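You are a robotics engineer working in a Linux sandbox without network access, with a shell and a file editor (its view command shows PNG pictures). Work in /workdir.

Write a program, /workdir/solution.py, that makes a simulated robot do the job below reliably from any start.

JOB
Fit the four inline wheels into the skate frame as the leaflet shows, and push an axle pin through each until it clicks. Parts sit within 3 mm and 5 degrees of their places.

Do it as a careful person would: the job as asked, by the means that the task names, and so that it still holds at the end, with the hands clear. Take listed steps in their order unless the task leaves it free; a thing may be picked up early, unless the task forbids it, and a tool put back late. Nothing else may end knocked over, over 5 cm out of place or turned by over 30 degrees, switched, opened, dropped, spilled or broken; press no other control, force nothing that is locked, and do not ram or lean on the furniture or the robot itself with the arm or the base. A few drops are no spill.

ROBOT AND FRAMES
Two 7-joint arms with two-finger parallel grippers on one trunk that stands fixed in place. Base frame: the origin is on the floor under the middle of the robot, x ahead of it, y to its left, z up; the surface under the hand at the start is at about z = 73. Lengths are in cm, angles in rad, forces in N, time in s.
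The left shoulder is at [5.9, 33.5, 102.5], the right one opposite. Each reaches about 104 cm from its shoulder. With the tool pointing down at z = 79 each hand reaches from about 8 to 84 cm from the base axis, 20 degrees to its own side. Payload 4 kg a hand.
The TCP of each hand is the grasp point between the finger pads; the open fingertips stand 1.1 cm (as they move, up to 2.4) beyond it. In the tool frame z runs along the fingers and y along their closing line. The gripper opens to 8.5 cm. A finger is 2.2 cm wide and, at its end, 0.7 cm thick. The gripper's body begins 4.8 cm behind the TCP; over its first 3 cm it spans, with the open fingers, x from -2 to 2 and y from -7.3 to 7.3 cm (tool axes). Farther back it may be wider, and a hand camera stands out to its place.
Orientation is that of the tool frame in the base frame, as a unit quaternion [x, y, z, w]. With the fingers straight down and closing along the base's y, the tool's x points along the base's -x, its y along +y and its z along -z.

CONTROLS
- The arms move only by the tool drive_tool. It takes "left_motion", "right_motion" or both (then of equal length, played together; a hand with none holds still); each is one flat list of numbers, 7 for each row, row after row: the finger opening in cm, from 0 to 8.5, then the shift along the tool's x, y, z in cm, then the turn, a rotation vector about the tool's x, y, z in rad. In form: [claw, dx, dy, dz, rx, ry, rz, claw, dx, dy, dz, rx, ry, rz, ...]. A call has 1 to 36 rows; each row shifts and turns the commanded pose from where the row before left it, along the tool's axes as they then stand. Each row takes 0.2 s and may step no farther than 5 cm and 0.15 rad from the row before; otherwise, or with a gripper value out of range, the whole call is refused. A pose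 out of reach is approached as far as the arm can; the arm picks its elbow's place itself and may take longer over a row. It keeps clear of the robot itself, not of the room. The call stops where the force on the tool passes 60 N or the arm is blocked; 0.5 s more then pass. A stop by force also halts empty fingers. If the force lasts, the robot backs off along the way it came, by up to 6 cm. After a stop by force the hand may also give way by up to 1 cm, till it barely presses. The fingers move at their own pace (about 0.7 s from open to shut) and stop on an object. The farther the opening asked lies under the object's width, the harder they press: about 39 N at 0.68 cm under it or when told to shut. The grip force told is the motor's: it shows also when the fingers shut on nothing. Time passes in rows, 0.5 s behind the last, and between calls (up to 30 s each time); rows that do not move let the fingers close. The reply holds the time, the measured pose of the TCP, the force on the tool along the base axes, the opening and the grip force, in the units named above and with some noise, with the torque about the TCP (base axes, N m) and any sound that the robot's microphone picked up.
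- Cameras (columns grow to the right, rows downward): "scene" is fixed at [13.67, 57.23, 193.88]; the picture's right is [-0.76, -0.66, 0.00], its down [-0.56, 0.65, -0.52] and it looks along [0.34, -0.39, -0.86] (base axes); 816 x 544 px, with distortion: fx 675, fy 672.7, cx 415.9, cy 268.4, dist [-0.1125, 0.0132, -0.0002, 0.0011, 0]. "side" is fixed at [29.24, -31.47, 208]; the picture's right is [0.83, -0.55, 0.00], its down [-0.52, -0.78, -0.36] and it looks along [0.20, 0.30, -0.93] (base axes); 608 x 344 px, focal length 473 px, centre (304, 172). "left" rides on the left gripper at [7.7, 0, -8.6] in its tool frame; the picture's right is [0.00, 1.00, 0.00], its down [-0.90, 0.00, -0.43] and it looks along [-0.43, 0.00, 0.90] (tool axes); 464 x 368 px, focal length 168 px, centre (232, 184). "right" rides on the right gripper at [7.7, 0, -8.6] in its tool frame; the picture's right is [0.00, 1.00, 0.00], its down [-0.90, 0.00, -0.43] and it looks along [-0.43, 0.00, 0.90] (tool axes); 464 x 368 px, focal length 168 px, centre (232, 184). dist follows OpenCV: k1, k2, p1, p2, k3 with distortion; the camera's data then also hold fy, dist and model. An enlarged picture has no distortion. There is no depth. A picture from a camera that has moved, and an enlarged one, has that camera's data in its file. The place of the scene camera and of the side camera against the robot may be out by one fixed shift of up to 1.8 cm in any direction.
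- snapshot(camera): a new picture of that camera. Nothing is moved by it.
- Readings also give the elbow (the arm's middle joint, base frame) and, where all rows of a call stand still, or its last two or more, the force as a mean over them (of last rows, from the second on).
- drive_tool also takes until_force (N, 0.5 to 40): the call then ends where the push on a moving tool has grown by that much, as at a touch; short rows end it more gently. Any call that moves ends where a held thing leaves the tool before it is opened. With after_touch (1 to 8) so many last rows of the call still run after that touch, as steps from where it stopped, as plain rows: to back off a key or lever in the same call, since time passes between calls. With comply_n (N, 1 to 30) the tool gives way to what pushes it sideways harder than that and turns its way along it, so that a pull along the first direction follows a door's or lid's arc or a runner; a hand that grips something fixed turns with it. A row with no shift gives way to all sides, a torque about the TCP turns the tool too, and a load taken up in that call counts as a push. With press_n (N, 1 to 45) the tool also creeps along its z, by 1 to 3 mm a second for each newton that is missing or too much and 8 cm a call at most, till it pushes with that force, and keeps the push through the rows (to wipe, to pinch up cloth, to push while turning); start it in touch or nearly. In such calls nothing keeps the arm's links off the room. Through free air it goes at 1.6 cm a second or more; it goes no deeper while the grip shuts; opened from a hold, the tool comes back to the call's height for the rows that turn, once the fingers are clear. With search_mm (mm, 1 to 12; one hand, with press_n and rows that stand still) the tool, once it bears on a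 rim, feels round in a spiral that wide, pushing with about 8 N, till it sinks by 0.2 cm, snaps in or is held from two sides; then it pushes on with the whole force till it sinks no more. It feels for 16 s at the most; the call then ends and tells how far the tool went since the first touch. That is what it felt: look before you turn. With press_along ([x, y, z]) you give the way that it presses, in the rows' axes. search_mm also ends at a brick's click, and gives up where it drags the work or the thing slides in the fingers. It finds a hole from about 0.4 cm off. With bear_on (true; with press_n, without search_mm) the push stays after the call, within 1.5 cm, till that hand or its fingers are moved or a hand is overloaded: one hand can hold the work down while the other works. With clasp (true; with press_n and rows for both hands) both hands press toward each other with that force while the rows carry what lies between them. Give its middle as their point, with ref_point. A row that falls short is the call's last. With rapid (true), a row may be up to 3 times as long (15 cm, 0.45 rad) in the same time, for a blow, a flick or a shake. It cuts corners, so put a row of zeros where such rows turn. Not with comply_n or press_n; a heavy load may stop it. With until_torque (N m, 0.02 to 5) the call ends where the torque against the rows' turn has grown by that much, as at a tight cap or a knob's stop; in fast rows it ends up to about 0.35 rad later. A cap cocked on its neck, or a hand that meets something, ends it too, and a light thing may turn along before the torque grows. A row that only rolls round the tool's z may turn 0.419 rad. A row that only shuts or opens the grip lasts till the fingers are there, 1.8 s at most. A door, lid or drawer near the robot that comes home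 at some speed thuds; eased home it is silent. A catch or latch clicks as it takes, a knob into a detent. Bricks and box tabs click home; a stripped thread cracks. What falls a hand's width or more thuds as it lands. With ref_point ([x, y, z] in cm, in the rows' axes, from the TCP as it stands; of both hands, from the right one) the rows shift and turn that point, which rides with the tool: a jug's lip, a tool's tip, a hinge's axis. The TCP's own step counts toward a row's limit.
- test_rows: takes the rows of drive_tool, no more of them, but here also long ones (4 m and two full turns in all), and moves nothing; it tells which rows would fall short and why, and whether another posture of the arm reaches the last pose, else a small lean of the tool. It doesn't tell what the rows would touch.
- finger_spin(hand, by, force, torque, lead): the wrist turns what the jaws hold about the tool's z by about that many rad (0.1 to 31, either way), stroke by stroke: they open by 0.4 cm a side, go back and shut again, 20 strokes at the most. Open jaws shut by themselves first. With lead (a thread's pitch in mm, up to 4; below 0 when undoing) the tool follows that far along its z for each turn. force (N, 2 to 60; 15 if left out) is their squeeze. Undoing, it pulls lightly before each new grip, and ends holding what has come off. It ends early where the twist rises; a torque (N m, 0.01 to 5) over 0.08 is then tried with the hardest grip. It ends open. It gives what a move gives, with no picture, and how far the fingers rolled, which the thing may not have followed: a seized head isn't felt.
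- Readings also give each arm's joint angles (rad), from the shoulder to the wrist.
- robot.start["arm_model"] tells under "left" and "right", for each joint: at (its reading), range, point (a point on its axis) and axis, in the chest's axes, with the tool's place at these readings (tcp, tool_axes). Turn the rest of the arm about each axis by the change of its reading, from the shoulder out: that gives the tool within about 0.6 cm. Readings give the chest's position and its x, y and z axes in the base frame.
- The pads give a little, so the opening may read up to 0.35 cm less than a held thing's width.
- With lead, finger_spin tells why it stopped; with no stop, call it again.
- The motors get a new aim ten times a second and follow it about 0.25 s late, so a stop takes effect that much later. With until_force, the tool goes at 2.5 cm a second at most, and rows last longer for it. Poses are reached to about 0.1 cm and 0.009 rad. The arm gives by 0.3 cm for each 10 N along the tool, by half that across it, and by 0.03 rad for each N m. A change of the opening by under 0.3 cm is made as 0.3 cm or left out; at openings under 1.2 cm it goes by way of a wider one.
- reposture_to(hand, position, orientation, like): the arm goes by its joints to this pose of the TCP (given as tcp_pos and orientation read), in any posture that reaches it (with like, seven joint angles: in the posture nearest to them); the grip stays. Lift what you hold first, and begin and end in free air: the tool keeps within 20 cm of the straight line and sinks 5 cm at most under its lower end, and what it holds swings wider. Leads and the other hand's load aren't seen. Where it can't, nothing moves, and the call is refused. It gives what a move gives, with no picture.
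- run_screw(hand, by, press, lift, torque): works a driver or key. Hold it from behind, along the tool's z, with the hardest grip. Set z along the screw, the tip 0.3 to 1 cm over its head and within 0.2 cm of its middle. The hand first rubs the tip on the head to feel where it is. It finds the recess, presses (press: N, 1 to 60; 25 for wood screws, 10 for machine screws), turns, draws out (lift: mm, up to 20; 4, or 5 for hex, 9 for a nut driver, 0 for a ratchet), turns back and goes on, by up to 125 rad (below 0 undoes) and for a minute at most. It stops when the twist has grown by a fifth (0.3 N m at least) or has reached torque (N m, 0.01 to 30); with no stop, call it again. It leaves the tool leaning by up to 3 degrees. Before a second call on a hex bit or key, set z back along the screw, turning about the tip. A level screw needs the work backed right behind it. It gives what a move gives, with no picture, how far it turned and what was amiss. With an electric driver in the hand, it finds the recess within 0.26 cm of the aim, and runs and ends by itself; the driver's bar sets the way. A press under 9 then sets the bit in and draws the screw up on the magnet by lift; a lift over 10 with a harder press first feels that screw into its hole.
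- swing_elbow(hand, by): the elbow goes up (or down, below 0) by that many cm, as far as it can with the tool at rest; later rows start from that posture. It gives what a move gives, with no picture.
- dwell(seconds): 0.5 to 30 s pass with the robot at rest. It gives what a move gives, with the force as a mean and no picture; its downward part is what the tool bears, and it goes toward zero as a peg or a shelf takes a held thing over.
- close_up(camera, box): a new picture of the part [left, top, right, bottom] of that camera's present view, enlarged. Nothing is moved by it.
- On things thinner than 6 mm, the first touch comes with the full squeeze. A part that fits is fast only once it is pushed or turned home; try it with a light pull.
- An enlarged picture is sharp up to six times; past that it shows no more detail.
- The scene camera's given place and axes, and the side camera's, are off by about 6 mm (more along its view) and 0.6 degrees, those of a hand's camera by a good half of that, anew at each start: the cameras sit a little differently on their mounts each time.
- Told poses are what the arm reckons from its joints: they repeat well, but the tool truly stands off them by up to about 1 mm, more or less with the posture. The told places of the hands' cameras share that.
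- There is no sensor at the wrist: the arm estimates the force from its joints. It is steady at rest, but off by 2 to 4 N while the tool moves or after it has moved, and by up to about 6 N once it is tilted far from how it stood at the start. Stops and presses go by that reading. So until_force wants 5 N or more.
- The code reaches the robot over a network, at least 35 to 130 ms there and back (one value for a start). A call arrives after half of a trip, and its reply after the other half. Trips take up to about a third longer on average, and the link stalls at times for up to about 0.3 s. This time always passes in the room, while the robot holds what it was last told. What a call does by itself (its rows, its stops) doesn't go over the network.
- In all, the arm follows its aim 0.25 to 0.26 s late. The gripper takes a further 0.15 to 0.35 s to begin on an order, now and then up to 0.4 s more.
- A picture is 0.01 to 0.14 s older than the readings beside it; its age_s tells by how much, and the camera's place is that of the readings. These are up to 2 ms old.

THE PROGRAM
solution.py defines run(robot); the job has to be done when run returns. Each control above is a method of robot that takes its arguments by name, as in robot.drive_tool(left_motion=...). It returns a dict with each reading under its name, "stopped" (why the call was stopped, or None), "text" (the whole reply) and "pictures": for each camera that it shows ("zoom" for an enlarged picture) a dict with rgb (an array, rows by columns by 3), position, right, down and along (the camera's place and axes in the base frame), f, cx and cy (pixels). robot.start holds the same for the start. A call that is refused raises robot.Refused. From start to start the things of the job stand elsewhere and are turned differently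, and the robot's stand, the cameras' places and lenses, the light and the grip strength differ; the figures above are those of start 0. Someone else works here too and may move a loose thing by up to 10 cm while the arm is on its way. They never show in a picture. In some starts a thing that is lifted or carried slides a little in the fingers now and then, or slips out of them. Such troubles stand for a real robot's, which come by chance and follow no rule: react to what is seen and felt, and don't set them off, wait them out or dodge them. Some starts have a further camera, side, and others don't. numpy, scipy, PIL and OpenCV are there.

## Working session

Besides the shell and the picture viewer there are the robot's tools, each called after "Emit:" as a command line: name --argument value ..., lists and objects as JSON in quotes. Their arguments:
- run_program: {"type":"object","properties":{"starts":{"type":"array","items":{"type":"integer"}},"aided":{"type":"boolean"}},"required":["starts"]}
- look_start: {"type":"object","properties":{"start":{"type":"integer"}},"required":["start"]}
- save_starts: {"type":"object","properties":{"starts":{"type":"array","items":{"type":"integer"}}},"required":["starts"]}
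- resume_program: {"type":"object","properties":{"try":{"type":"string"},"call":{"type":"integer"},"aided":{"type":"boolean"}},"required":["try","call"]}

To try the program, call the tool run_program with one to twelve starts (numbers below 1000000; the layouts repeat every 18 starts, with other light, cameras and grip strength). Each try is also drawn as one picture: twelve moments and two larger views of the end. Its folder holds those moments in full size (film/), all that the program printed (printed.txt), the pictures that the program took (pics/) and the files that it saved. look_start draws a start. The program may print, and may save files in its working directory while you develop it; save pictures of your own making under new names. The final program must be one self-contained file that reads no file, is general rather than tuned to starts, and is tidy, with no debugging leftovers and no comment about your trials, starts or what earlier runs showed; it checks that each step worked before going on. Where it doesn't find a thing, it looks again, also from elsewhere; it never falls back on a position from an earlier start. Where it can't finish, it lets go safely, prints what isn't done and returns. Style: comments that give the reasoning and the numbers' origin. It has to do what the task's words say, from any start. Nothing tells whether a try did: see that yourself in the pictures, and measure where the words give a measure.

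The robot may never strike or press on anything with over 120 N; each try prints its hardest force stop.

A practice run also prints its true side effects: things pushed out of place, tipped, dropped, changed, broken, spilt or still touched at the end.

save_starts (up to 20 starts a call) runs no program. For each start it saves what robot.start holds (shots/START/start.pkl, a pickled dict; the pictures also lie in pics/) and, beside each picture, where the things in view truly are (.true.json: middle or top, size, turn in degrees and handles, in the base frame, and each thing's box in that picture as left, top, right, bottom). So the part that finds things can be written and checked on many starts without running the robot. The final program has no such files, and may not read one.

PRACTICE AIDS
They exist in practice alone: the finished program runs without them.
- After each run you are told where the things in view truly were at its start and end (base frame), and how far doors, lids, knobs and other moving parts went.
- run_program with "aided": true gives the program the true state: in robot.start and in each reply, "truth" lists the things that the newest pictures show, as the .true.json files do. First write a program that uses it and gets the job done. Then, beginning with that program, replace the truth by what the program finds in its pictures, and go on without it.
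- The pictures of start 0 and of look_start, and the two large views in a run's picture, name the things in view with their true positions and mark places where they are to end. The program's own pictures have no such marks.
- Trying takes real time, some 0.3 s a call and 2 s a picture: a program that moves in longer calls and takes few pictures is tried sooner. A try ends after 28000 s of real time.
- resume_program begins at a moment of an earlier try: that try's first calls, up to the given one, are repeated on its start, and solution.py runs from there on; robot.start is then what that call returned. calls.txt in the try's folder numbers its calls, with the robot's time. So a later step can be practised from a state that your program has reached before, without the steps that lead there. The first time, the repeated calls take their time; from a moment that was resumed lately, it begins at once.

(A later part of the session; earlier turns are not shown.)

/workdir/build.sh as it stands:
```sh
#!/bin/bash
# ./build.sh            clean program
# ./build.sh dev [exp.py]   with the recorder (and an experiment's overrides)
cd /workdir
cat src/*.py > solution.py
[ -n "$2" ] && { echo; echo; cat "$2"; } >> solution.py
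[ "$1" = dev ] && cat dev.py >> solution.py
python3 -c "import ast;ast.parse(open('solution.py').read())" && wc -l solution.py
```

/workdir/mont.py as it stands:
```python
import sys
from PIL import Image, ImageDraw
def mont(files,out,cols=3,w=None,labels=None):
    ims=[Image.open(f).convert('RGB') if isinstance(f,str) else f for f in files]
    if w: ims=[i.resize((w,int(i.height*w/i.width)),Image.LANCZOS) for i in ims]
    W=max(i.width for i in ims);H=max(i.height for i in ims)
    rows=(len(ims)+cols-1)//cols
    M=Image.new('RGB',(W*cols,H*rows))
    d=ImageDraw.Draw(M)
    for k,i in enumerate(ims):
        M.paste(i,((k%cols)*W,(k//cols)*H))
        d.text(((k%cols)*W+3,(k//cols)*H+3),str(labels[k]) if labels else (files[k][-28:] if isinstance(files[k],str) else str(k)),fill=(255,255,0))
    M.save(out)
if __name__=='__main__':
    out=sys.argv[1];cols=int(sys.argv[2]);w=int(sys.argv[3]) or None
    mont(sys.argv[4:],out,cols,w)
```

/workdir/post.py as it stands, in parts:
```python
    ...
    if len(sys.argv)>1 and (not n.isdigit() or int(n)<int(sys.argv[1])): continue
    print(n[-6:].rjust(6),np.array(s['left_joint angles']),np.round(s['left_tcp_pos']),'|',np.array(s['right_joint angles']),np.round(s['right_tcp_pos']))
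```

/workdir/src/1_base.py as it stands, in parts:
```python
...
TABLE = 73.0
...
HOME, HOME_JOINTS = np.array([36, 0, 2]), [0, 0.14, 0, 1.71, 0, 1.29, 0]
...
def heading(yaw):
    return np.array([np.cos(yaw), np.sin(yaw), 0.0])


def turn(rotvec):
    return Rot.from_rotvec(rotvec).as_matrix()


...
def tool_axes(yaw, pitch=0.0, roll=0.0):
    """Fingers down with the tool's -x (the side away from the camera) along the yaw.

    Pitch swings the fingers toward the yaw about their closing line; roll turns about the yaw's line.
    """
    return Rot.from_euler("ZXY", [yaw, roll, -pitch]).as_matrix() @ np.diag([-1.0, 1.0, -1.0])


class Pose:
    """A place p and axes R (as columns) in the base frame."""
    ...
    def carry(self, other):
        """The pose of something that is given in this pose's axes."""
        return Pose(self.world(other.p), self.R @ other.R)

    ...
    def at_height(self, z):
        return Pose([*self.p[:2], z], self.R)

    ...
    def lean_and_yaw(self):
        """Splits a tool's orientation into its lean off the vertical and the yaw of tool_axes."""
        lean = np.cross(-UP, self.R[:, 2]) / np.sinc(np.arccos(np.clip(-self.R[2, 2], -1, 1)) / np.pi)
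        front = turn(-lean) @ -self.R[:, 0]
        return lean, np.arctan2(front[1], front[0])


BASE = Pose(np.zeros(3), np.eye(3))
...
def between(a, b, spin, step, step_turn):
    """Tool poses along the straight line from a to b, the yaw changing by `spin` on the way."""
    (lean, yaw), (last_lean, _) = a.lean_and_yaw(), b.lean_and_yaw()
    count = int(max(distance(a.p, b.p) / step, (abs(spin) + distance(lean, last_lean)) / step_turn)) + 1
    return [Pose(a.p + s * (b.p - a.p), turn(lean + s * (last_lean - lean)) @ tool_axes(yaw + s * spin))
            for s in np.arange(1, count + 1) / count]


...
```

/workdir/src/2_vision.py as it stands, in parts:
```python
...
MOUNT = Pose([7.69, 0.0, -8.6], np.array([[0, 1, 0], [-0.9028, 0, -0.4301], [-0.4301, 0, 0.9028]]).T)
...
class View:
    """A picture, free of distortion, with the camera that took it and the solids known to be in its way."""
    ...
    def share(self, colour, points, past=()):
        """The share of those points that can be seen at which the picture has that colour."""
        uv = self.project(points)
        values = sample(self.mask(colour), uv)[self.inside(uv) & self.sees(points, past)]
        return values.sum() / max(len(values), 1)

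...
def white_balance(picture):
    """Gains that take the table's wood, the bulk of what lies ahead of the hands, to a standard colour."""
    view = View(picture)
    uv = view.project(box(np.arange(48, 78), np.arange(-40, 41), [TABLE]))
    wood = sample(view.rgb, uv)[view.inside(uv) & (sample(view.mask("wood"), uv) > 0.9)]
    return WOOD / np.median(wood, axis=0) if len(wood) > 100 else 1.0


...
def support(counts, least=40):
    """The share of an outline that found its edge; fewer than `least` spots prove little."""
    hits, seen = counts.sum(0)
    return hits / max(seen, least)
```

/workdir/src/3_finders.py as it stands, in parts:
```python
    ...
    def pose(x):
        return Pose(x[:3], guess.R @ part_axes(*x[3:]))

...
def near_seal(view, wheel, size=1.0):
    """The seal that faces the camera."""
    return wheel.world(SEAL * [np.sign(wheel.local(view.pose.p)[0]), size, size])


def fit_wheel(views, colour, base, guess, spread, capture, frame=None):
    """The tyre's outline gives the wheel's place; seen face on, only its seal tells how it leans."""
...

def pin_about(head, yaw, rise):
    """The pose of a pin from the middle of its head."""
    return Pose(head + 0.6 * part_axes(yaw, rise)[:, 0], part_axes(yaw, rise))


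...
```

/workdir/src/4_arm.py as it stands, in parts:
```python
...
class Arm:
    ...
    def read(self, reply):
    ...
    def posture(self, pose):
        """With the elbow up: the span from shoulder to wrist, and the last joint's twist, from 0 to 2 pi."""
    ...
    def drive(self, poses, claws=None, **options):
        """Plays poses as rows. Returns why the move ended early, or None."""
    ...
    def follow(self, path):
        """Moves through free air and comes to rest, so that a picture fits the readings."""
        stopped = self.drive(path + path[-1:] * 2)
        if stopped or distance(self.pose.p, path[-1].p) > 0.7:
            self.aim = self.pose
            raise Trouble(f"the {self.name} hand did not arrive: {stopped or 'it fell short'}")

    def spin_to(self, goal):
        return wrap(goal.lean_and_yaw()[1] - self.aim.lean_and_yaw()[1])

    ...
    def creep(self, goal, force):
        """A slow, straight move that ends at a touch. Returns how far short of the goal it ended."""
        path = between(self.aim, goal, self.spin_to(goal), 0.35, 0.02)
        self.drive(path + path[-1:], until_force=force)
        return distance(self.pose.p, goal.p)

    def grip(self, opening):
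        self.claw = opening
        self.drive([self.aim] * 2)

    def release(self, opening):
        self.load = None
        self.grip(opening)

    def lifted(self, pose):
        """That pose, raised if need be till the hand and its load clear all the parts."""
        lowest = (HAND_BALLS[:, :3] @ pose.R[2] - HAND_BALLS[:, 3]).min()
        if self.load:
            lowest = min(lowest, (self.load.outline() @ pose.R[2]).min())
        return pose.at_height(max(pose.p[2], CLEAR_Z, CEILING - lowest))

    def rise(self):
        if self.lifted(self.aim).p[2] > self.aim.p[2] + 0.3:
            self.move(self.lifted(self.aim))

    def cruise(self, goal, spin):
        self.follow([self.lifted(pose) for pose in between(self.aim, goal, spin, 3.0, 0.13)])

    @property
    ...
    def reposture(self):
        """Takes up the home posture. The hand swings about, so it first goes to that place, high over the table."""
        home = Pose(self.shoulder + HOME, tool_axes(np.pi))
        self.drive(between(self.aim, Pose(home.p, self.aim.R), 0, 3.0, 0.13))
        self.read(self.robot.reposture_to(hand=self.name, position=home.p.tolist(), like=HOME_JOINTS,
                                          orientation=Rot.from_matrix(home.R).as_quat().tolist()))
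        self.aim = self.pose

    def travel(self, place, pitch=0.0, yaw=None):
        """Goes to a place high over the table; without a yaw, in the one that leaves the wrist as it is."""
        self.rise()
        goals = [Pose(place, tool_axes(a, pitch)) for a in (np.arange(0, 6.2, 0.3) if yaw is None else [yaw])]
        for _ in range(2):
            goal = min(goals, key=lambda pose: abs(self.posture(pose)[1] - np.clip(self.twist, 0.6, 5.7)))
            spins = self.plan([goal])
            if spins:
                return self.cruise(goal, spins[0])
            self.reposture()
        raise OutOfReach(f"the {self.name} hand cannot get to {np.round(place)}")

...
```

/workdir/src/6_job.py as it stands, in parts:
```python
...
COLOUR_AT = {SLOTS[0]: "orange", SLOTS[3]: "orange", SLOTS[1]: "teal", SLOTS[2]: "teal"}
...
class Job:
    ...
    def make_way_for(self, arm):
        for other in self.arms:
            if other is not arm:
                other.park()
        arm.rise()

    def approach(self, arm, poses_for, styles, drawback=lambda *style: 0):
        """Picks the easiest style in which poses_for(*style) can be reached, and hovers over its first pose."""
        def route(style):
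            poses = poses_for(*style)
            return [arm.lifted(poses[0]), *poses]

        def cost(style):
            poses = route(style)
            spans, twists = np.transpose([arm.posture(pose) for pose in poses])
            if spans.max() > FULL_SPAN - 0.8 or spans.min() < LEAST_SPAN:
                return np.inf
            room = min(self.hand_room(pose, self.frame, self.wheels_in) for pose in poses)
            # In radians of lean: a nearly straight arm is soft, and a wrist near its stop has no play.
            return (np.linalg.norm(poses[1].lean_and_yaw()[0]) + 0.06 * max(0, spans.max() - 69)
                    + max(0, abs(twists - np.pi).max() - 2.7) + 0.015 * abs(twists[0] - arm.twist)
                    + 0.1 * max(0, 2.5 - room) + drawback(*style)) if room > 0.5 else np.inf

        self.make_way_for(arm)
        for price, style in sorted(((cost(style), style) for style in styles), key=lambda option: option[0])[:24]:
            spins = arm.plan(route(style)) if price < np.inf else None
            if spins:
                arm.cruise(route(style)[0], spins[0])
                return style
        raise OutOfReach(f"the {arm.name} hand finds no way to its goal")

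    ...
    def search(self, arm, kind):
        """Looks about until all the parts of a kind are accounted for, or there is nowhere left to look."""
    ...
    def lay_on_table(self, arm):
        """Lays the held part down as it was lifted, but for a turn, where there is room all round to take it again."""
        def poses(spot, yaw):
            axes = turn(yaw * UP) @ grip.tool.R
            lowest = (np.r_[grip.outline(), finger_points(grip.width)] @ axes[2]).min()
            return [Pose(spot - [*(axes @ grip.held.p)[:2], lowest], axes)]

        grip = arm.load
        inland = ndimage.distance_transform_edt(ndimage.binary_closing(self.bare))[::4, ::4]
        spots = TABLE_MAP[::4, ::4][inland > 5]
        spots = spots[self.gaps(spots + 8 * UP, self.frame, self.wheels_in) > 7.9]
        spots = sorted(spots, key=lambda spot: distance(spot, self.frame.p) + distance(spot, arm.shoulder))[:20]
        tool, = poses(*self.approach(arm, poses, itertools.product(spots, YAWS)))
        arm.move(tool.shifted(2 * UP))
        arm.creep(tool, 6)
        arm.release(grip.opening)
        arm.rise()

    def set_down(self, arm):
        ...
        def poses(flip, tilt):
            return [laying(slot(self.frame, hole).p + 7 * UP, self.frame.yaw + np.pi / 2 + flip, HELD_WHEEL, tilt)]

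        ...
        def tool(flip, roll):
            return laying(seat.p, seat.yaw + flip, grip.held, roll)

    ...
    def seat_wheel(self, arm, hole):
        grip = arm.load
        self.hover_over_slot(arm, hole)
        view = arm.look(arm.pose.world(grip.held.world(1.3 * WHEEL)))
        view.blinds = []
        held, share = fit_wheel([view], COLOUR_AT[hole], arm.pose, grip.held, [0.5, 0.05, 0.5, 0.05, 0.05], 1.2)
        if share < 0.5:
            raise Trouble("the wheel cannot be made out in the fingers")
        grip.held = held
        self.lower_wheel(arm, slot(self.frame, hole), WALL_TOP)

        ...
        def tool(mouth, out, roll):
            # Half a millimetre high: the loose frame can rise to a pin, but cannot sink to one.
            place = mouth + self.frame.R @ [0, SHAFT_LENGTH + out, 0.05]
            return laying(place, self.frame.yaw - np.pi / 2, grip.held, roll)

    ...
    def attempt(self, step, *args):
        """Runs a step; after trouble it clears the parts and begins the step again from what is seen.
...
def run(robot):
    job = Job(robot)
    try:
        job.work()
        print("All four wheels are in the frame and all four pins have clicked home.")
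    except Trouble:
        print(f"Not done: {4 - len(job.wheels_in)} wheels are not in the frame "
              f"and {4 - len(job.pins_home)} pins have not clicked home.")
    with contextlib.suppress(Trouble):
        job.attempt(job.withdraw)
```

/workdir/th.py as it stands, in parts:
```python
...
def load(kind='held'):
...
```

```bash
cd /workdir && cat runs/039_start315/pics/143_zoom.json; echo; cat runs/040_start315/pics/152_left.json; echo; ls runs/039_start315/pics | head -24; cat rp.py
```

```text
{"position": [62.43, 19.6, 98.52], "right": [0.8754, -0.4835, -0.0032], "down": [-0.4356, -0.7914, 0.429], "along": [-0.21, -0.3741, -0.9034], "f": 508.7, "cx": 240.3, "cy": 87.5, "age_s": 0.018}
{"position": [56.47, 14.24, 96.77], "right": [-0.4776, -0.8784, 0.0173], "down": [-0.8188, 0.4378, -0.3713], "along": [0.3186, -0.1915, -0.9283], "f": 168.1, "cx": 232.0, "cy": 184.0, "age_s": 0.034}
000_left.json
000_left.png
000_right.json
000_right.png
000_scene.json
000_scene.png
000_side.json
000_side.png
001_zoom.json
001_zoom.png
002_zoom.json
002_zoom.png
005_zoom.json
005_zoom.png
006_zoom.json
006_zoom.png
007_left.json
007_left.png
008_left.json
008_left.png
009_zoom.json
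009_zoom.png
010_zoom.json
010_zoom.png
"""replay a run's log offline with diagnostics: python3 rp.py runs/NNN_startS [-q] [-old]"""
import sys,pickle,glob,io,os
from PIL import Image,ImageDraw
from mont import mont
d=sys.argv[1] if '/' in sys.argv[1] else sorted(glob.glob(f'runs/*_start{sys.argv[1]}'))[-1]
src=open(d+'/solution.py').read().split('# DEV')[0] if '-new' not in sys.argv else ''.join(open(f).read() for f in sorted(glob.glob('src/*.py')))
exec(src)
np.set_printoptions(suppress=True,linewidth=200)
start,log=pickle.load(open(d+'/log.pkl','rb'))
Q='-q' in sys.argv
class End(BaseException): pass
class Player:
    class Refused(Exception): pass
    def __init__(s): s.start=start;s.k=0;s.truth=[];s.t=0
    def __getattr__(s,name):
        def call(**kw):
            if s.k>=min(len(log),int(os.environ.get('UPTO',9999))): raise End('log ended')
            n,k,r=log[s.k];s.k+=1
            if n!=name: raise End(f'diverged at {s.k}: {name} vs {n}')
            if isinstance(r,str): raise s.Refused(r)
            if n in('snapshot','close_up'): s.truth=r.get('truth') or []
            if n=='test_rows' and 'every row' not in r['text']: print(f'  #{s.k} test',r['text'][:200].replace('\n',' '))
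            if n=='drive_tool':
                s.t=r['t'];h=[x for x in k if 'motion' in x][0].split('_')[0]
                if '-m' in sys.argv or r['stopped'] or 'heard' in r or ('until_force' in k and not Q):
                    print(f"  #{s.k} t{r['t']} {h} {r[h+'_tcp_pos']} F{r[h+'_contact_force']} o{r[h+'_opening']} g{r[h+'_grasp_force']} rows{len(k[h+'_motion'])//7}",k.get('until_force',''),r['stopped'] or '',r.get('heard',''))
            return r
        return call
P=Player();shots=[]
def near(name,p):
    c=[t for t in P.truth if name in t['name'] and 'board' not in t['name']]
    return min(c,key=lambda t:distance(t['centre'],p)) if c else None
_fit=fit
def fit(views,solids,start,spread,capture):
    x,c=_fit(views,solids,start,spread,capture)
    if '-p' in sys.argv:
        v=views[-1]
        if not shots or shots[-1][0] is not v: shots.append((v,P.k,[]))
        for pts,col,n,shown in solids(v,x):
            pick,_=outline(v.project(pts),n);X=pick(pts);shots[-1][2].append((v.project(X),shown(X) if shown else np.ones(n,bool)))
    return x,c
def patch(name,show):
    if name not in globals(): return
    f=globals()[name]
    def g(*a,**k):
        r=f(*a,**k)
        if (not Q or name in('label_contrast','locate_wheel','locate_pin')) and not sys._getframe(1).f_back.f_code.co_name.startswith(('locate','find_'+'frame')) and sys._getframe(1).f_code.co_name!='find_frame': print(f'  #{P.k} {name}',show(r,*a))
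        return r
    globals()[name]=g
def s_frame(r,v,g,*a):
    f,s=r;t=near('frame',f.p);o=f'{f.p.round(2)} {np.degrees(f.yaw):.1f} sup {s:.2f} moved {g.local(f.p).round(2)}'
    return o+(f" | err {f.R[:2,:2].T@(f.p[:2]-t['centre'][:2]).round(2)} {(np.degrees(f.yaw)-t['yaw']+90)%180-90:.1f} label {'ok' if abs(wrap(f.yaw-np.radians(t['yaw'])))>2 else 'no'}".replace('\n','') if t else '')
def s_wheel(r,v,col,base,*a):
    w,s=r;W=base.carry(w);t=near(col,W.p);o=f'{col} {w.p.round(2)} {np.degrees([w.yaw,w.rise]).round(1)} sup {s:.2f}'
    return o+(f" | err {(W.p-t['centre']).round(2)} {(np.degrees(W.yaw)-t['yaw'])%180-90:.1f} tilt {t['tilt']}" if t else '')
def s_pin(r,v,base,*a):
    if not(a and isinstance(a[0],Pose)): base=BASE
    w,s=r;W=base.carry(w);c=W.world([1.05,0,0]);t=near('pin',c);o=f'{w.p.round(2)} {np.degrees([w.yaw,w.rise]).round(1)} sup {s:.2f}'
    return o+(f" | err {((c-t['centre'])@W.R).round(2)} {(np.degrees(W.yaw)-t['yaw'])%180-90:.1f} rise {np.degrees(W.rise):.1f} tilt {t['tilt']}" if t else '')
np.set_printoptions(precision=2)
patch('fit_frame',s_frame);patch('fit_wheel',s_wheel);patch('fit_pin',s_pin)
patch('locate_wheel',lambda r,b,m,col,f:s_wheel(r,None,col,BASE));patch('locate_pin',lambda r,*a:s_pin(r,None,BASE))
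patch('fit_held_pin',s_pin)
patch('fit_ring',lambda r,v,f,h,p,*a:f'{(f.local(r[0])-(f.local(h) if a else [h,WALL,0])).round(2)} sup {r[1]:.2f} depth {3.5-p.local(r[0])[0]:.2f}')
patch('calibrate',lambda r,*a:f'{(r[0].p-MOUNT.p).round(2)} sup {r[1]:.2f}')
patch('label_contrast',lambda r,v,f:f"{r:.2f} truth {[abs(wrap(f.yaw-np.radians(t['yaw'])))>2 for t in P.truth if 'frame' in t['name']]}")
patch('find_leaflet',lambda r,*a:f'{r[0].p.round(1)} {np.degrees(r[0].yaw):.0f} {r[1]:.2f}')
def mpatch(name,before=None,after=None):
    if not hasattr(Job,name): return
    f=getattr(Job,name)
    def g(self,*a,**k):
        if before: print(before(self,*a))
        r=f(self,*a,**k)
        if after and after(self,r,*a): print(after(self,r,*a))
        return r
    setattr(Job,name,g)
for n in('survey','find_label','mount_wheel','mount_pin'): mpatch(n,lambda s,*a,n=n:f'== {n} {a} #{P.k} t{P.t}')
mpatch('approach',None,lambda s,r,arm,*a:'' if Q else f'  #{P.k} style {(r[0].width,r[0].opening,round(float(r[0].price),2),np.degrees(r[0].tool.lean_and_yaw()[0]).round()) if r and isinstance(r[0],Grip) else [np.round(v,2).tolist() for v in r]} span {arm.posture(arm.aim)[0]:.1f} twist {arm.twist:.2f}')
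mpatch('better_place',None,lambda s,r,*a:r and f'  relocate {(r.p-s.frame.p).round(1)} {np.degrees(wrap(r.yaw-s.frame.yaw)):.0f} strain {np.degrees(s.strain(s.frame)):.0f}->{np.degrees(s.strain(r)):.0f} crowd {s.crowding(s.frame):.1f}->{s.crowding(r):.1f}')
mpatch('pin_gap',None,lambda s,r,*a:f'  #{P.k} gap {r if r is None else round(r,2)}')
try: run(P)
except End as e: print(e)
if shots:
    os.makedirs('v/rp',exist_ok=True)
    for f in glob.glob('v/rp/*'): os.remove(f)
    for v,k,L in shots:
        I=Image.fromarray(np.uint8(v.rgb.clip(0,255)));I=I.resize((I.width*2,I.height*2),Image.BICUBIC);D=ImageDraw.Draw(I)
        for uv,sh in L:
            for (u,w),s in zip(uv*2,sh): D.ellipse([u-1,w-1,u+1,w+1],fill=(0,255,0) if s else(255,0,255))
        I.save(f'v/rp/{k}.png')
```

```bash
cd /workdir && cat > /tmp/q6.py <<'EOF'
import glob, json
from PIL import Image, ImageDraw
exec(''.join(open(f).read() for f in sorted(glob.glob('src/*.py'))))
np.set_printoptions(precision=2, suppress=True)
def pic(p):
    j=json.load(open(p+'.json')); j['rgb']=np.array(Image.open(p+'.png').convert('RGB')); return j
g=white_balance(pic('runs/039_start315/pics/007_left'))
out=[]
for p in ('runs/039_start315/pics/143_zoom','runs/040_start315/pics/152_left'):
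    v=View(pic(p),MOUNT,g)
    for a in range(0,91,15):
        ax=np.array([np.cos(np.radians(a)),0,np.sin(np.radians(a))])
        R=np.c_[ax,[0,1,0],np.cross(ax,[0,1,0])]
        for spread in ([0.5,0.05,0.5,0.05,0.05],[0.5,0.05,0.5,0.05,0.3]):
            w,s=fit_wheel([v],'teal',BASE,Pose([0,0,0.8],R),spread,1.2)
            print(p[-8:],a,spread[-1],w.p,'axis deg %.1f'%np.degrees(np.arctan2(w.R[2,0],w.R[0,0])),'y %.2f'%w.R[1,0],'sup %.2f'%s, 'seal %.2f'%v.share('red',near_seal(v,w,0.85)))
EOF
python3 /tmp/q6.py
```

```text
143_zoom 0 0.05 [ 0.37 -0.15  1.43] axis deg 7.1 y 0.02 sup 0.51 seal 0.00
143_zoom 0 0.3 [ 0.37 -0.15  1.44] axis deg 7.3 y 0.02 sup 0.49 seal 0.00
143_zoom 15 0.05 [ 0.38 -0.15  1.43] axis deg 7.5 y 0.02 sup 0.53 seal 0.00
143_zoom 15 0.3 [ 0.38 -0.15  1.42] axis deg 7.2 y 0.02 sup 0.51 seal 0.00
143_zoom 30 0.05 [ 0.38 -0.16  1.46] axis deg 7.8 y 0.02 sup 0.53 seal 0.00
143_zoom 30 0.3 [ 0.38 -0.15  1.45] axis deg 7.5 y 0.02 sup 0.52 seal 0.00
143_zoom 45 0.05 [-0.   -0.18  1.11] axis deg 60.5 y 0.00 sup 0.57 seal 1.00
143_zoom 45 0.3 [-0.01 -0.17  1.11] axis deg 60.7 y 0.00 sup 0.57 seal 1.00
143_zoom 60 0.05 [-0.01 -0.17  1.11] axis deg 60.7 y 0.00 sup 0.57 seal 1.00
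143_zoom 60 0.3 [-0.01 -0.17  1.11] axis deg 60.7 y 0.00 sup 0.57 seal 1.00
143_zoom 75 0.05 [-0.02 -0.17  1.1 ] axis deg 61.3 y 0.01 sup 0.54 seal 0.99
143_zoom 75 0.3 [-0.07 -0.12  1.59] axis deg 55.6 y 0.03 sup 0.49 seal 0.16
143_zoom 90 0.05 [-0.02 -0.17  1.08] axis deg 61.6 y 0.01 sup 0.54 seal 0.90
143_zoom 90 0.3 [-0.01 -0.17  1.11] axis deg 60.7 y 0.01 sup 0.56 seal 1.00
152_left 0 0.05 [ 0.56 -0.16  1.49] axis deg 2.9 y 0.03 sup 0.67 seal 0.00
152_left 0 0.3 [ 0.56 -0.16  1.48] axis deg 3.0 y 0.03 sup 0.67 seal 0.00
152_left 15 0.05 [ 0.57 -0.16  1.48] axis deg 3.2 y 0.03 sup 0.68 seal 0.00
152_left 15 0.3 [ 0.56 -0.16  1.48] axis deg 2.8 y 0.03 sup 0.69 seal 0.00
152_left 30 0.05 [ 0.58 -0.16  1.47] axis deg 3.5 y 0.03 sup 0.68 seal 0.00
152_left 30 0.3 [ 0.55 -0.16  1.48] axis deg 2.7 y 0.03 sup 0.68 seal 0.00
152_left 45 0.05 [ 0.09 -0.18  1.08] axis deg 66.3 y 0.01 sup 0.68 seal 0.77
152_left 45 0.3 [ 0.06 -0.18  1.07] axis deg 67.7 y 0.01 sup 0.67 seal 0.79
152_left 60 0.05 [ 0.07 -0.18  1.07] axis deg 67.2 y 0.01 sup 0.68 seal 0.78
152_left 60 0.3 [ 0.06 -0.18  1.08] axis deg 67.4 y 0.01 sup 0.68 seal 0.79
152_left 75 0.05 [ 0.03 -0.18  1.07] axis deg 68.7 y 0.01 sup 0.69 seal 0.77
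152_left 75 0.3 [ 0.05 -0.18  1.08] axis deg 67.8 y 0.01 sup 0.70 seal 0.79
152_left 90 0.05 [ 0.02 -0.18  1.07] axis deg 69.3 y 0.01 sup 0.69 seal 0.75
152_left 90 0.3 [ 0.05 -0.18  1.08] axis deg 67.9 y 0.01 sup 0.69 seal 0.79
```

```bash
cd /workdir && cat > exp.py <<'EOF'
def run(robot):
    np.set_printoptions(precision=2, suppress=True, linewidth=200)
    job = Job(robot)
    rng = np.random.default_rng(int(abs(np.sum(robot.start["left_tcp_pos"])) * 100))
    def go(arm, pose, like):
        try:
            arm.read(robot.reposture_to(hand=arm.name, position=pose.p.tolist(), like=[float(v) for v in like],
                                        orientation=Rot.from_matrix(pose.R).as_quat().tolist()))
            arm.aim = arm.pose
            return True
        except robot.Refused as e:
            return False
    for arm in job.arms:
        job.make_way_for(arm)
        home = Pose(arm.shoulder + HOME, tool_axes(np.pi))
        for k in range(9):
            # wander with a strongly leaning hand
            for j in range(3):
                lean = heading(rng.uniform(-1.5, 1.5) - np.pi / 2) * rng.uniform(0.7, 1.4)
                goal = Pose([rng.uniform(45, 62), arm.side * rng.uniform(0, 35), 104], turn(lean) @ tool_axes(rng.uniform(0, 6.28)))
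                try:
                    arm.drive(between(arm.aim, goal, arm.spin_to(goal), 4.0, 0.14))
                except robot.Refused as e:
                    print("refused", e)
                arm.aim = arm.pose
                if j and arm.flipped: break
            print(arm.name, k, "wandered", np.array(arm.joints), arm.flipped, arm.pose.p)
            for spin, out in ((0, 0), (1, 10), (-2, 10), (0, 0)):
                via = Pose(home.p + [out, 0, 0], tool_axes(arm.aim.lean_and_yaw()[1] + spin))
                st = arm.drive(between(arm.aim, via, spin, 3.0, 0.13))
                arm.aim = arm.pose
                j, f, p = np.array(arm.joints), arm.flipped, arm.pose.p - via.p
                ok = go(arm, home, HOME_JOINTS)
                print("    via", spin, out, j, f, p, st, "->", ok, np.array(arm.joints) if ok else "")
                if ok: break
EOF
./build.sh x exp.py
```

```text
1613 solution.py
```

Emit:
run_program --starts '[0,1,2]' --aided true

```text
start 0: the program ran to its end; ended at 454 s after 94 calls; force stops 0; side effects: none; picture: runs/041_start0/film.png
truly, at the start (base frame, cm): skate frame middle [71.1, 9.9, 77.4], turned 165.0 degrees; orange inline wheel middle [70.0, 39.1, 77.4], turned -91.0 degrees; teal inline wheel middle [60.5, 39.3, 77.4], turned -91.0 degrees; teal inline wheel middle [69.9, 28.7, 77.4], turned -91.0 degrees; orange inline wheel middle [60.3, 28.9, 77.4], turned -91.0 degrees; axle pin middle [63.6, -21.6, 75.3], turned -112.0 degrees; axle pin middle [61.8, -26.1, 75.3], turned -112.0 degrees; axle pin middle [60.0, -30.5, 75.3], turned -112.0 degrees; axle pin middle [58.1, -34.9, 75.3], turned -112.0 degrees; axle pin board middle [59.8, -27.9, 74.2], turned -112.0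 degrees; skate wheel board middle [65.2, 34.0, 74.1], turned -91.0 degrees
truly, at the end (base frame, cm): skate frame middle [71.1, 9.9, 77.4], turned 165.0 degrees; orange inline wheel middle [70.0, 39.1, 77.4], turned -91.0 degrees; teal inline wheel middle [60.5, 39.3, 77.4], turned -91.0 degrees; teal inline wheel middle [69.9, 28.7, 77.4], turned -91.0 degrees; orange inline wheel middle [60.3, 28.9, 77.4], turned -91.0 degrees; axle pin middle [63.6, -21.6, 75.3], turned -112.0 degrees; axle pin middle [61.8, -26.1, 75.3], turned -112.0 degrees; axle pin middle [60.0, -30.5, 75.3], turned -112.0 degrees; axle pin middle [58.1, -34.9, 75.3], turned -112.0 degrees; axle pin board middle [59.8, -27.9, 74.2], turned -112.0 degrees; skate wheel board middle [65.2, 34.0, 74.1], turned -91.0 degrees
[ 0.09  0.14  0.12  1.71 -0.01  1.29  1.06] False [ 0.05 -0.01  0.01] None -> True [-0.01  0.14  0.01  1.71 -0.    1.29  0.03]
left 8 wandered [ 1.68  1.44  1.92  2.51 -2.25  0.56 -0.21] False [ 51.45  26.64 103.91]
    via 0 0 [ 1.05  0.66  1.82  1.74 -0.63  1.58 -0.85] False [ 0.06 -0.01  0.08] None -> True [ 0.    0.14  0.02  1.71 -0.    1.29  0.02]
right 0 wandered [-0.39  0.37 -1.25  1.96  1.19  1.11  0.77] False [ 51.72 -22.46 104.06]
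    via 0 0 [-1.    0.61 -1.62  1.69  0.61  1.49  1.51] False [-0.02  0.09 -0.03] None -> True [-0.06  0.14 -0.04  1.71  0.01  1.29  0.01]
right 1 wandered [ 1.35  1.07  0.93  1.02  0.41  1.39 -3.06] False [ 58.57  -1.72 104.  ]
    via 0 0 [ 0.88  0.2   1.09  1.75 -0.19  1.31 -1.97] False [ 0.03  0.01 -0.08] None -> True [ 0.04  0.14  0.07  1.71 -0.01  1.29  0.03]
right 2 wandered [ 0.08  0.22 -0.17  2.31  2.47  0.56  1.62] False [ 59.54 -30.39 103.82]
    via 0 0 [ 1.09  0.36  1.49  1.75  2.78 -1.38  1.52] True [-0.05  0.02  0.01] None -> False 
    via 1 10 [ 0.61  0.49  1.    1.42  2.74 -1.45  2.44] True [ 0.04 -0.1   0.  ] None -> True [ 0.05  0.13  0.07  1.72 -0.01  1.29  0.04]
right 3 wandered [ 1.8   0.59  0.81  1.99  1.2   0.8  -3.05] False [ 47.27  -1.28 104.  ]
    via 0 0 [ 0.72  0.16  0.89  1.74 -0.14  1.3  -0.78] False [ 0.05 -0.05 -0.06] None -> True [-0.01  0.13  0.01  1.72 -0.    1.29  0.02]
right 4 wandered [-0.99  1.33 -1.6   2.07  0.51  0.21  2.01] False [ 52.38 -11.63 104.01]
    via 0 0 [-1.01  0.52 -1.51  1.69  0.52  1.44  1.81] False [0.03 0.   0.06] None -> True [-0.05  0.14 -0.04  1.71  0.01  1.29  0.02]
right 5 wandered [0.96 0.61 0.27 1.78 1.05 1.4  0.01] False [ 52.14 -26.39 104.  ]
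    via 0 0 [ 0.23  0.13  0.29  1.73 -0.04  1.28  1.35] False [ 0.03  0.11 -0.03] None -> True [ 0.05  0.13  0.09  1.72 -0.01  1.29  0.04]
right 6 wandered [ 0.67  0.83 -0.81  1.48  1.49  1.88  3.06] False [ 51.87  -2.65 104.07]
    via 0 0 [ 0.    0.93 -1.69  1.76  1.41  2.05  3.06] False [ 5.9  18.51 -0.29] None -> True [-0.08  0.14 -0.07  1.72  0.01  1.29  0.01]
right 7 wandered [-0.24  1.03 -1.73  1.65  1.64  1.96  3.06] False [ 58.62 -22.52 103.94]
    via 0 0 [-0.28  1.08 -1.86  1.67  1.61  2.05  3.06] False [14.64  9.67 -0.43] None -> True [-0.05  0.14 -0.04  1.72  0.01  1.29  0.01]
right 8 wandered [-1.41  0.44 -1.36  2.15  2.43 -0.21 -2.83] True [ 54.14 -31.36 104.06]
    via 0 0 [-0.85  0.07 -0.61  2.01  2.53 -0.68 -3.07] True [ 8.38  1.47 -0.25] None -> True [-0.06  0.14 -0.05  1.72  0.01  1.29  0.  ]

start 1: the program ran to its end; ended at 409 s after 91 calls; force stops 0; side effects: none; picture: runs/041_start1/film.png
truly, at the start (base frame, cm): skate frame middle [53.9, 4.2, 77.4], turned -41.0 degrees; orange inline wheel middle [56.2, 39.7, 77.4], turned -74.0 degrees; teal inline wheel middle [47.0, 37.0, 77.4], turned -74.0 degrees; teal inline wheel middle [59.1, 29.7, 77.4], turned -74.0 degrees; orange inline wheel middle [49.9, 27.0, 77.4], turned -74.0 degrees; axle pin middle [48.5, -22.1, 75.3], turned -57.0 degrees; axle pin middle [51.1, -26.1, 75.3], turned -57.0 degrees; axle pin middle [53.7, -30.2, 75.3], turned -57.0 degrees; axle pin middle [56.3, -34.2, 75.3], turned -57.0 degrees; skate wheel board middle [53.0, 33.3, 74.1], turned -74.0 degrees; axle pin board middle [51.4, -28.8, 74.2], turned -57.0 degrees
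truly, at the end (base frame, cm): skate frame middle [53.9, 4.2, 77.4], turned -41.0 degrees; orange inline wheel middle [56.2, 39.7, 77.4], turned -74.0 degrees; teal inline wheel middle [47.0, 37.0, 77.4], turned -74.0 degrees; teal inline wheel middle [59.1, 29.7, 77.4], turned -74.0 degrees; orange inline wheel middle [49.9, 27.0, 77.4], turned -74.0 degrees; axle pin middle [48.5, -22.1, 75.3], turned -57.0 degrees; axle pin middle [51.1, -26.1, 75.3], turned -57.0 degrees; axle pin middle [53.7, -30.2, 75.3], turned -57.0 degrees; axle pin middle [56.3, -34.2, 75.3], turned -57.0 degrees; axle pin board middle [51.4, -28.8, 74.2], turned -57.0 degrees; skate wheel board middle [53.0, 33.3, 74.1], turned -74.0 degrees
t 7 wandered [ 0.78  0.06  0.35  2.53 -3.06  0.56  2.38] False [ 48.07  11.81 104.07]
    via 0 0 [ 2.02 -0.49  1.57  1.75 -2.64 -1.42  2.39] True [0.06 0.03 0.04] None -> True [ 0.01  0.13  0.03  1.72 -0.01  1.29  0.03]
left 8 wandered [ 1.6   1.56  2.08  1.83 -0.87  1.02 -1.23] False [ 53.51  18.49 103.98]
    via 0 0 [ 1.07  0.64  1.81  1.75 -0.62  1.57 -0.69] False [-0.03 -0.07  0.03] None -> True [ 0.    0.13  0.02  1.72 -0.    1.28  0.02]
right 0 wandered [-1.02  1.45 -1.81  1.91  0.99  0.58  2.82] False [ 57.05 -17.81 103.96]
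    via 0 0 [-0.96  0.75 -1.75  1.68  0.73  1.62  2.75] False [-0.03 -0.02  0.08] None -> True [-0.08  0.14 -0.07  1.71  0.01  1.29  0.01]
right 1 wandered [ 1.04  0.14  0.85  2.08 -0.43  0.21  2.56] False [ 56.5  -19.56 104.04]
    via 0 0 [ 0.92  0.21  1.15  1.74 -0.21  1.32  2.69] False [-0.11  0.16  0.02] None -> True [ 0.02  0.14  0.04  1.71 -0.01  1.29  0.03]
right 2 wandered [-0.98  1.14 -1.37  1.99  2.63 -0.52 -1.16] True [ 48.39 -11.41 103.98]
    via 0 0 [ 0.47  0.14  0.57  1.73  3.06 -1.29 -1.5 ] True [-0.04  0.05 -0.04] None -> True [-0.    0.14  0.02  1.72  0.    1.29  0.02]
right 3 wandered [-0.92  0.6  -1.01  1.95 -0.84  0.67 -0.61] False [ 52.6  -16.68 103.9 ]
    via 0 0 [-0.55  0.19 -0.63  1.69  0.12  1.3  -1.45] False [ 0.07 -0.04  0.09] None -> True [-0.01  0.14  0.01  1.72 -0.    1.29  0.03]
right 4 wandered [-0.59  1.39 -1.9   2.25  2.08  0.81 -2.01] False [ 48.29  -1.04 104.06]
    via 0 0 [-0.9   0.9  -1.91  1.69  0.85  1.76 -0.95] False [ 0.04 -0.01  0.06] None -> True [-0.04  0.14 -0.02  1.71  0.    1.29  0.01]
right 5 wandered [ 1.31  0.69  0.67  1.83  1.1   1.02 -1.77] False [ 56.65 -18.74 104.03]
    via 0 0 [ 0.44  0.14  0.53  1.73 -0.08  1.29 -0.13] False [-0.01  0.03 -0.02] None -> True [ 0.    0.14  0.03  1.71 -0.01  1.29  0.02]
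right 6 wandered [ 0.61  0.2  -0.3   1.92  0.86  1.15 -0.01] False [ 45.   -17.98 103.97]
    via 0 0 [-0.48  0.18 -0.55  1.7   0.1   1.3   1.23] False [-0.03 -0.04  0.02] None -> True [-0.07  0.14 -0.06  1.71  0.01  1.29  0.01]
right 7 wandered [ 0.36  0.74 -0.59  1.83  1.43  1.86 -0.68] False [ 53.52 -28.54 104.  ]
    via 0 0 [-0.73  0.22 -0.86  1.7   0.17  1.29  0.72] False [ 0.03 -0.12 -0.02] None -> True [-0.02  0.14 -0.01  1.72  0.    1.29  0.02]
right 8 wandered [-1.54 -1.49 -1.02  1.69 -0.74  1.33 -2.  ] True [ 46.3 -16.2 104. ]
    via 0 0 [-2.19 -0.68 -1.38  1.68 -0.66  1.6  -1.42] True [0.05 0.03 0.03] None -> True [-0.02  0.14 -0.01  1.71 -0.    1.29  0.02]

start 2: the program ran to its end; ended at 473 s after 94 calls; force stops 0; side effects: none; picture: runs/041_start2/film.png
truly, at the start (base frame, cm): skate frame middle [59.0, 3.7, 77.4], turned 78.0 degrees; orange inline wheel middle [71.6, 38.3, 77.4], turned -86.0 degrees; teal inline wheel middle [62.0, 37.6, 77.4], turned -86.0 degrees; teal inline wheel middle [72.3, 27.9, 77.4], turned -86.0 degrees; orange inline wheel middle [62.8, 27.2, 77.4], turned -86.0 degrees; axle pin middle [63.9, -18.3, 75.3], turned -86.0 degrees; axle pin middle [64.3, -23.1, 75.3], turned -86.0 degrees; axle pin middle [64.6, -27.8, 75.3], turned -86.0 degrees; axle pin middle [64.9, -32.6, 75.3], turned -86.0 degrees; skate wheel board middle [67.2, 32.7, 74.1], turned -86.0 degrees; axle pin board middle [63.3, -25.5, 74.2], turned -86.0 degrees
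truly, at the end (base frame, cm): skate frame middle [59.0, 3.7, 77.4], turned 78.0 degrees; orange inline wheel middle [71.6, 38.3, 77.4], turned -86.0 degrees; teal inline wheel middle [62.0, 37.6, 77.4], turned -86.0 degrees; teal inline wheel middle [72.3, 27.9, 77.4], turned -86.0 degrees; orange inline wheel middle [62.8, 27.2, 77.4], turned -86.0 degrees; axle pin middle [63.9, -18.3, 75.3], turned -86.0 degrees; axle pin middle [64.3, -23.1, 75.3], turned -86.0 degrees; axle pin middle [64.6, -27.8, 75.3], turned -86.0 degrees; axle pin middle [64.9, -32.6, 75.3], turned -86.0 degrees; axle pin board middle [63.3, -25.5, 74.2], turned -86.0 degrees
t 7 wandered [ 0.78  0.87 -0.25  0.79  0.74  1.97  2.15] False [ 50.91   4.89 103.97]
    via 0 0 [-0.27  0.14 -0.29  1.71  0.04  1.29  2.98] False [-0.04 -0.02  0.06] None -> True [-0.02  0.14 -0.    1.71 -0.    1.29  0.02]
left 8 wandered [ 1.55  0.59  1.15  1.97  0.66 -0.07 -2.5 ] True [ 59.69   1.66 103.91]
    via 0 0 [ 0.24  0.13  0.31  1.74 -0.05  1.28 -0.98] False [-0.04  0.03 -0.2 ] None -> True [ 0.01  0.14  0.03  1.72 -0.    1.29  0.02]
right 0 wandered [ 1.39  0.47  0.57  1.85  0.88  1.1  -0.12] False [ 48.9  -14.9  103.96]
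    via 0 0 [ 0.41  0.14  0.5   1.72 -0.07  1.3   1.35] False [-0.06  0.13  0.07] None -> True [ 0.    0.14  0.02  1.71 -0.01  1.29  0.03]
right 1 wandered [-0.38  0.31 -0.84  2.38 -0.32 -0.64  0.1 ] True [ 55.96 -15.81 103.98]
    via 0 0 [-0.78  0.26 -0.96  1.69  0.21  1.31 -0.21] False [ 0.08 -0.06 -0.01] None -> True [-0.04  0.14 -0.02  1.71  0.    1.29  0.02]
right 2 wandered [ 1.46  0.88  1.52  2.17 -2.59 -0.14  2.17] True [ 56.7  -34.45 104.04]
    via 0 0 [-0.46  0.17 -0.52  1.71 -3.05 -1.28  2.97] True [-0.01 -0.04 -0.01] None -> True [-0.06  0.14 -0.05  1.71  0.    1.29  0.01]
right 3 wandered [ 1.41  0.96  1.6   2.3  -2.48  0.94 -2.6 ] False [ 61.84 -13.59 104.03]
    via 0 0 [-0.7   0.22 -0.84  1.69 -2.97 -1.3  -1.22] True [-0.01  0.06  0.09] None -> True [-0.06  0.14 -0.05  1.71  0.01  1.29  0.01]
right 4 wandered [-1.45 -0.34 -1.17  2.53 -1.95  0.83  1.34] True [ 46.36 -20.88 104.12]
    via 0 0 [-2.17 -0.51 -1.58  1.68 -0.51  1.48  0.21] True [0.09 0.13 0.08] None -> True [-0.07  0.14 -0.06  1.71  0.01  1.28  0.01]
right 5 wandered [-0.56  1.34 -2.11  1.9   1.54  1.28  3.06] False [ 54.6   -9.28 104.07]
    via 0 0 [-0.46  1.46 -2.3   1.89  1.6   1.58  3.06] True [11.71 22.53 -0.57] None -> True [-0.03  0.14 -0.02  1.72  0.    1.28  0.01]
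right 6 wandered [ 1.24  0.89  1.62  2.41  0.97 -1.73  3.06] True [ 50.98  -4.23 104.17]
    via 0 0 [ 1.02  0.7   1.85  1.74  2.47 -1.63  2.66] True [ 0.03 -0.12 -0.13] None -> True [ 0.04  0.14  0.07  1.72 -0.01  1.29  0.03]
right 7 wandered [-0.3   0.69 -1.19  2.06  2.44  0.62 -3.06] False [ 59.38  -0.14 104.06]
    via 0 0 [ 1.04  0.67  1.82  1.75  2.49 -1.59 -2.73] True [ 0.15  0.02 -0.13] None -> True [ 0.03  0.14  0.06  1.72 -0.01  1.28  0.03]
right 8 wandered [-0.21  0.34 -0.12  2.43 -2.37  0.97  1.54] False [ 56.26 -20.14 104.04]
    via 0 0 [-0.15  0.14 -0.15  1.71  0.02  1.28 -0.81] False [-0.03  0.03  0.  ] None -> True [-0.04  0.14 -0.03  1.71  0.    1.29  0.01]
```

```bash
cd /workdir && cat runs/041_start*/printed.txt | grep via | awk '{f=($0 ~ /\] True \[/ && $0 ~ /-> /)?"":""; print}' | python3 -c "
import sys,re,collections
c=collections.Counter()
for l in sys.stdin:
    m=re.search(r'via (\S+ \S+) \[.*?\] (True|False) .*-> (True|False)',l); c[m.groups()]+=1
for k,v in sorted(c.items()): print(k,v)"; grep -B1 -A2 -- '-> False' runs/041_start*/printed.txt | cut -c1-220
```

```text
('0 0', 'False', 'True') 35
('0 0', 'True', 'False') 2
('0 0', 'True', 'True') 17
('1 10', 'True', 'True') 2
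runs/041_start0/printed.txt-right 2 wandered [ 0.08  0.22 -0.17  2.31  2.47  0.56  1.62] False [ 59.54 -30.39 103.82]
runs/041_start0/printed.txt:    via 0 0 [ 1.09  0.36  1.49  1.75  2.78 -1.38  1.52] True [-0.05  0.02  0.01] None -> False 
runs/041_start0/printed.txt-    via 1 10 [ 0.61  0.49  1.    1.42  2.74 -1.45  2.44] True [ 0.04 -0.1   0.  ] None -> True [ 0.05  0.13  0.07  1.72 -0.01  1.29  0.04]
runs/041_start0/printed.txt-right 3 wandered [ 1.8   0.59  0.81  1.99  1.2   0.8  -3.05] False [ 47.27  -1.28 104.  ]
--
runs/041_start2/printed.txt-left 5 wandered [-0.79  0.   -0.95  2.31 -2.62  0.09  3.05] False [ 51.6   23.97 104.04]
runs/041_start2/printed.txt:    via 0 0 [-0.99  0.69 -1.71  1.69 -2.46 -1.56  2.99] True [ 0.06 -0.01  0.02] None -> False 
runs/041_start2/printed.txt-    via 1 10 [-0.68  0.69 -1.3   1.37 -2.48 -1.57  2.19] True [-0.07 -0.02 -0.14] None -> True [-0.04  0.13 -0.02  1.72  0.    1.28  0.02]
runs/041_start2/printed.txt-left 6 wandered [ 1.74  1.6   2.06  2.2  -1.    0.72 -1.  ] False [ 48.22  24.75 103.88]
```

```bash
cd /workdir && mkdir -p old/v4 && cp src/*.py old/v4/ && python3 - <<'EOF'
def sub(f, a, b):
    s = open(f).read(); assert s.count(a) == 1, (f, a, s.count(a)); open(f, 'w').write(s.replace(a, b))

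sub('src/4_arm.py', '''        """Takes up the home posture. The hand swings about, so it first goes to that place, high over the table."""
        home = Pose(self.shoulder + HOME, tool_axes(np.pi))
        self.drive(between(self.aim, Pose(home.p, self.aim.R), 0, 3.0, 0.13))
        self.read(self.robot.reposture_to(hand=self.name, position=home.p.tolist(), like=HOME_JOINTS,
                                          orientation=Rot.from_matrix(home.R).as_quat().tolist()))
        self.aim = self.pose
''', '''        """Takes up the home posture, if the arm finds a way there from one of three poses.

        The hand swings about, so those are high over the table. It is upright in them, to spare the elbow.
        """
        home = {"position": (self.shoulder + HOME).tolist(), "like": HOME_JOINTS,
                "orientation": Rot.from_matrix(tool_axes(np.pi)).as_quat().tolist()}
        for out, spin in ((0, 0), (10, 1), (10, -2)):
            start = Pose(self.shoulder + HOME + [out, 0, 0], tool_axes(self.aim.lean_and_yaw()[1] + spin))
            self.drive(self.clear_way(start, spin))
            try:
                self.read(self.robot.reposture_to(hand=self.name, **home))
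                return
            except self.robot.Refused:
                continue
            finally:
                self.aim = self.pose
''')
sub('src/4_arm.py', '''    def cruise(self, goal, spin):
        self.follow([self.lifted(pose) for pose in between(self.aim, goal, spin, 3.0, 0.13)])
''', '''    def put_down(self, goal):
        """Lowers the load to that pose, or till it touches something, and lets go."""
        self.creep(goal, 6)
        self.release(self.load.opening)
        self.rise()

    def clear_way(self, goal, spin):
        return [self.lifted(pose) for pose in between(self.aim, goal, spin, 3.0, 0.13)]
''')
sub('src/4_arm.py', 'return self.cruise(goal, spins[0])', 'return self.follow(self.clear_way(goal, spins[0]))')
sub('src/6_job.py', 'arm.cruise(route(style)[0], spins[0])', 'arm.follow(arm.clear_way(route(style)[0], spins[0]))')
sub('src/6_job.py', '''        arm.creep(tool, 6)
        arm.release(grip.opening)
        arm.rise()
''', '''        arm.put_down(tool)
''')
sub('src/6_job.py', '''        job.attempt(job.withdraw)
''', '''        job.attempt(job.withdraw)
    for arm in job.arms:
        if arm.load:        # no good place for it could be reached
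            with contextlib.suppress(Trouble):
                arm.put_down(arm.aim.at_height(TABLE))
''')
sub('src/6_job.py', '''        held, share = fit_wheel([view], COLOUR_AT[hole], arm.pose, grip.held, [0.5, 0.05, 0.5, 0.05, 0.05], 1.2)
''', '''        held, share = fit_held_wheel(view, COLOUR_AT[hole], arm.pose, grip.held)
''')
sub('src/3_finders.py', '''def pin_about(head, yaw, rise):''', '''def fit_held_wheel(view, colour, tool, guess):
    """A wheel in tool axes, and its support. It may slide between the pads, and swing if they hold its tyre.

    Its outline is the same to either side of edge on, so the seal has to tell which way it has swung.
    """
    fits = [fit_wheel([view], colour, tool, Pose(guess.p, turn([0, swing, 0]) @ guess.R),
                      [0.5, 0.05, 0.5, 0.05, 0.05], 1.2) for swing in (0, -0.25, 0.25, -0.5, 0.5)]
    return max(fits, key=lambda found: found[1] + 0.3 * view.share("red", near_seal(view, tool.carry(found[0]), 0.8)))


def pin_about(head, yaw, rise):''')
EOF
grep -n cruise src/*.py; grep -l "took.* 7.0" runs/*/printed.txt; ls runs/02[6-9]*/log.pkl runs/03*/log.pkl | wc -l; cat dl.py
```

```text
runs/028_start13/printed.txt
runs/028_start14/printed.txt
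runs/028_start2/printed.txt
runs/028_start7/printed.txt
runs/029_start11/printed.txt
runs/029_start2/printed.txt
runs/029_start7/printed.txt
runs/030_start0/printed.txt
runs/030_start11/printed.txt
runs/030_start6/printed.txt
runs/030_start7/printed.txt
50
import glob,pickle,sys
from PIL import Image,ImageDraw
from mont import mont
exec(''.join(open(f).read() for f in sorted(glob.glob('src/*.py'))))
np.set_printoptions(suppress=True,linewidth=200,precision=2)
def load(pat='*'):
    for f in sorted(glob.glob(f'data/{pat}.pkl')):
        for o in pickle.load(open(f,'rb')):
            o['run']=f[5:-4];yield o
def mkview(o): return View(o['pic'],Pose(*o['pose']),o['gains'],o['blinds'])
def overlay(v,solids,fn,z=2,crop=None):
    I=Image.fromarray(np.uint8(v.rgb.clip(0,255)));I=I.resize((I.width*z,I.height*z),Image.BICUBIC);D=ImageDraw.Draw(I)
    for pts in solids:
        uv=v.project(pts);pick,_=outline(uv,120)
        for u,w in v.project(pick(pts))*z: D.ellipse([u-.7,w-.7,u+.7,w+.7],fill=(0,255,0))
    if crop: I=I.crop([c*z for c in crop])
    I.save(fn)
def tframe(o):
    t=[t for t in o['truth'] if 'frame' in t['name']]
    return Pose([*t[0]['centre'][:2],HOLE_Z],part_axes(np.radians(t[0]['yaw'])+np.pi)) if t else None
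```

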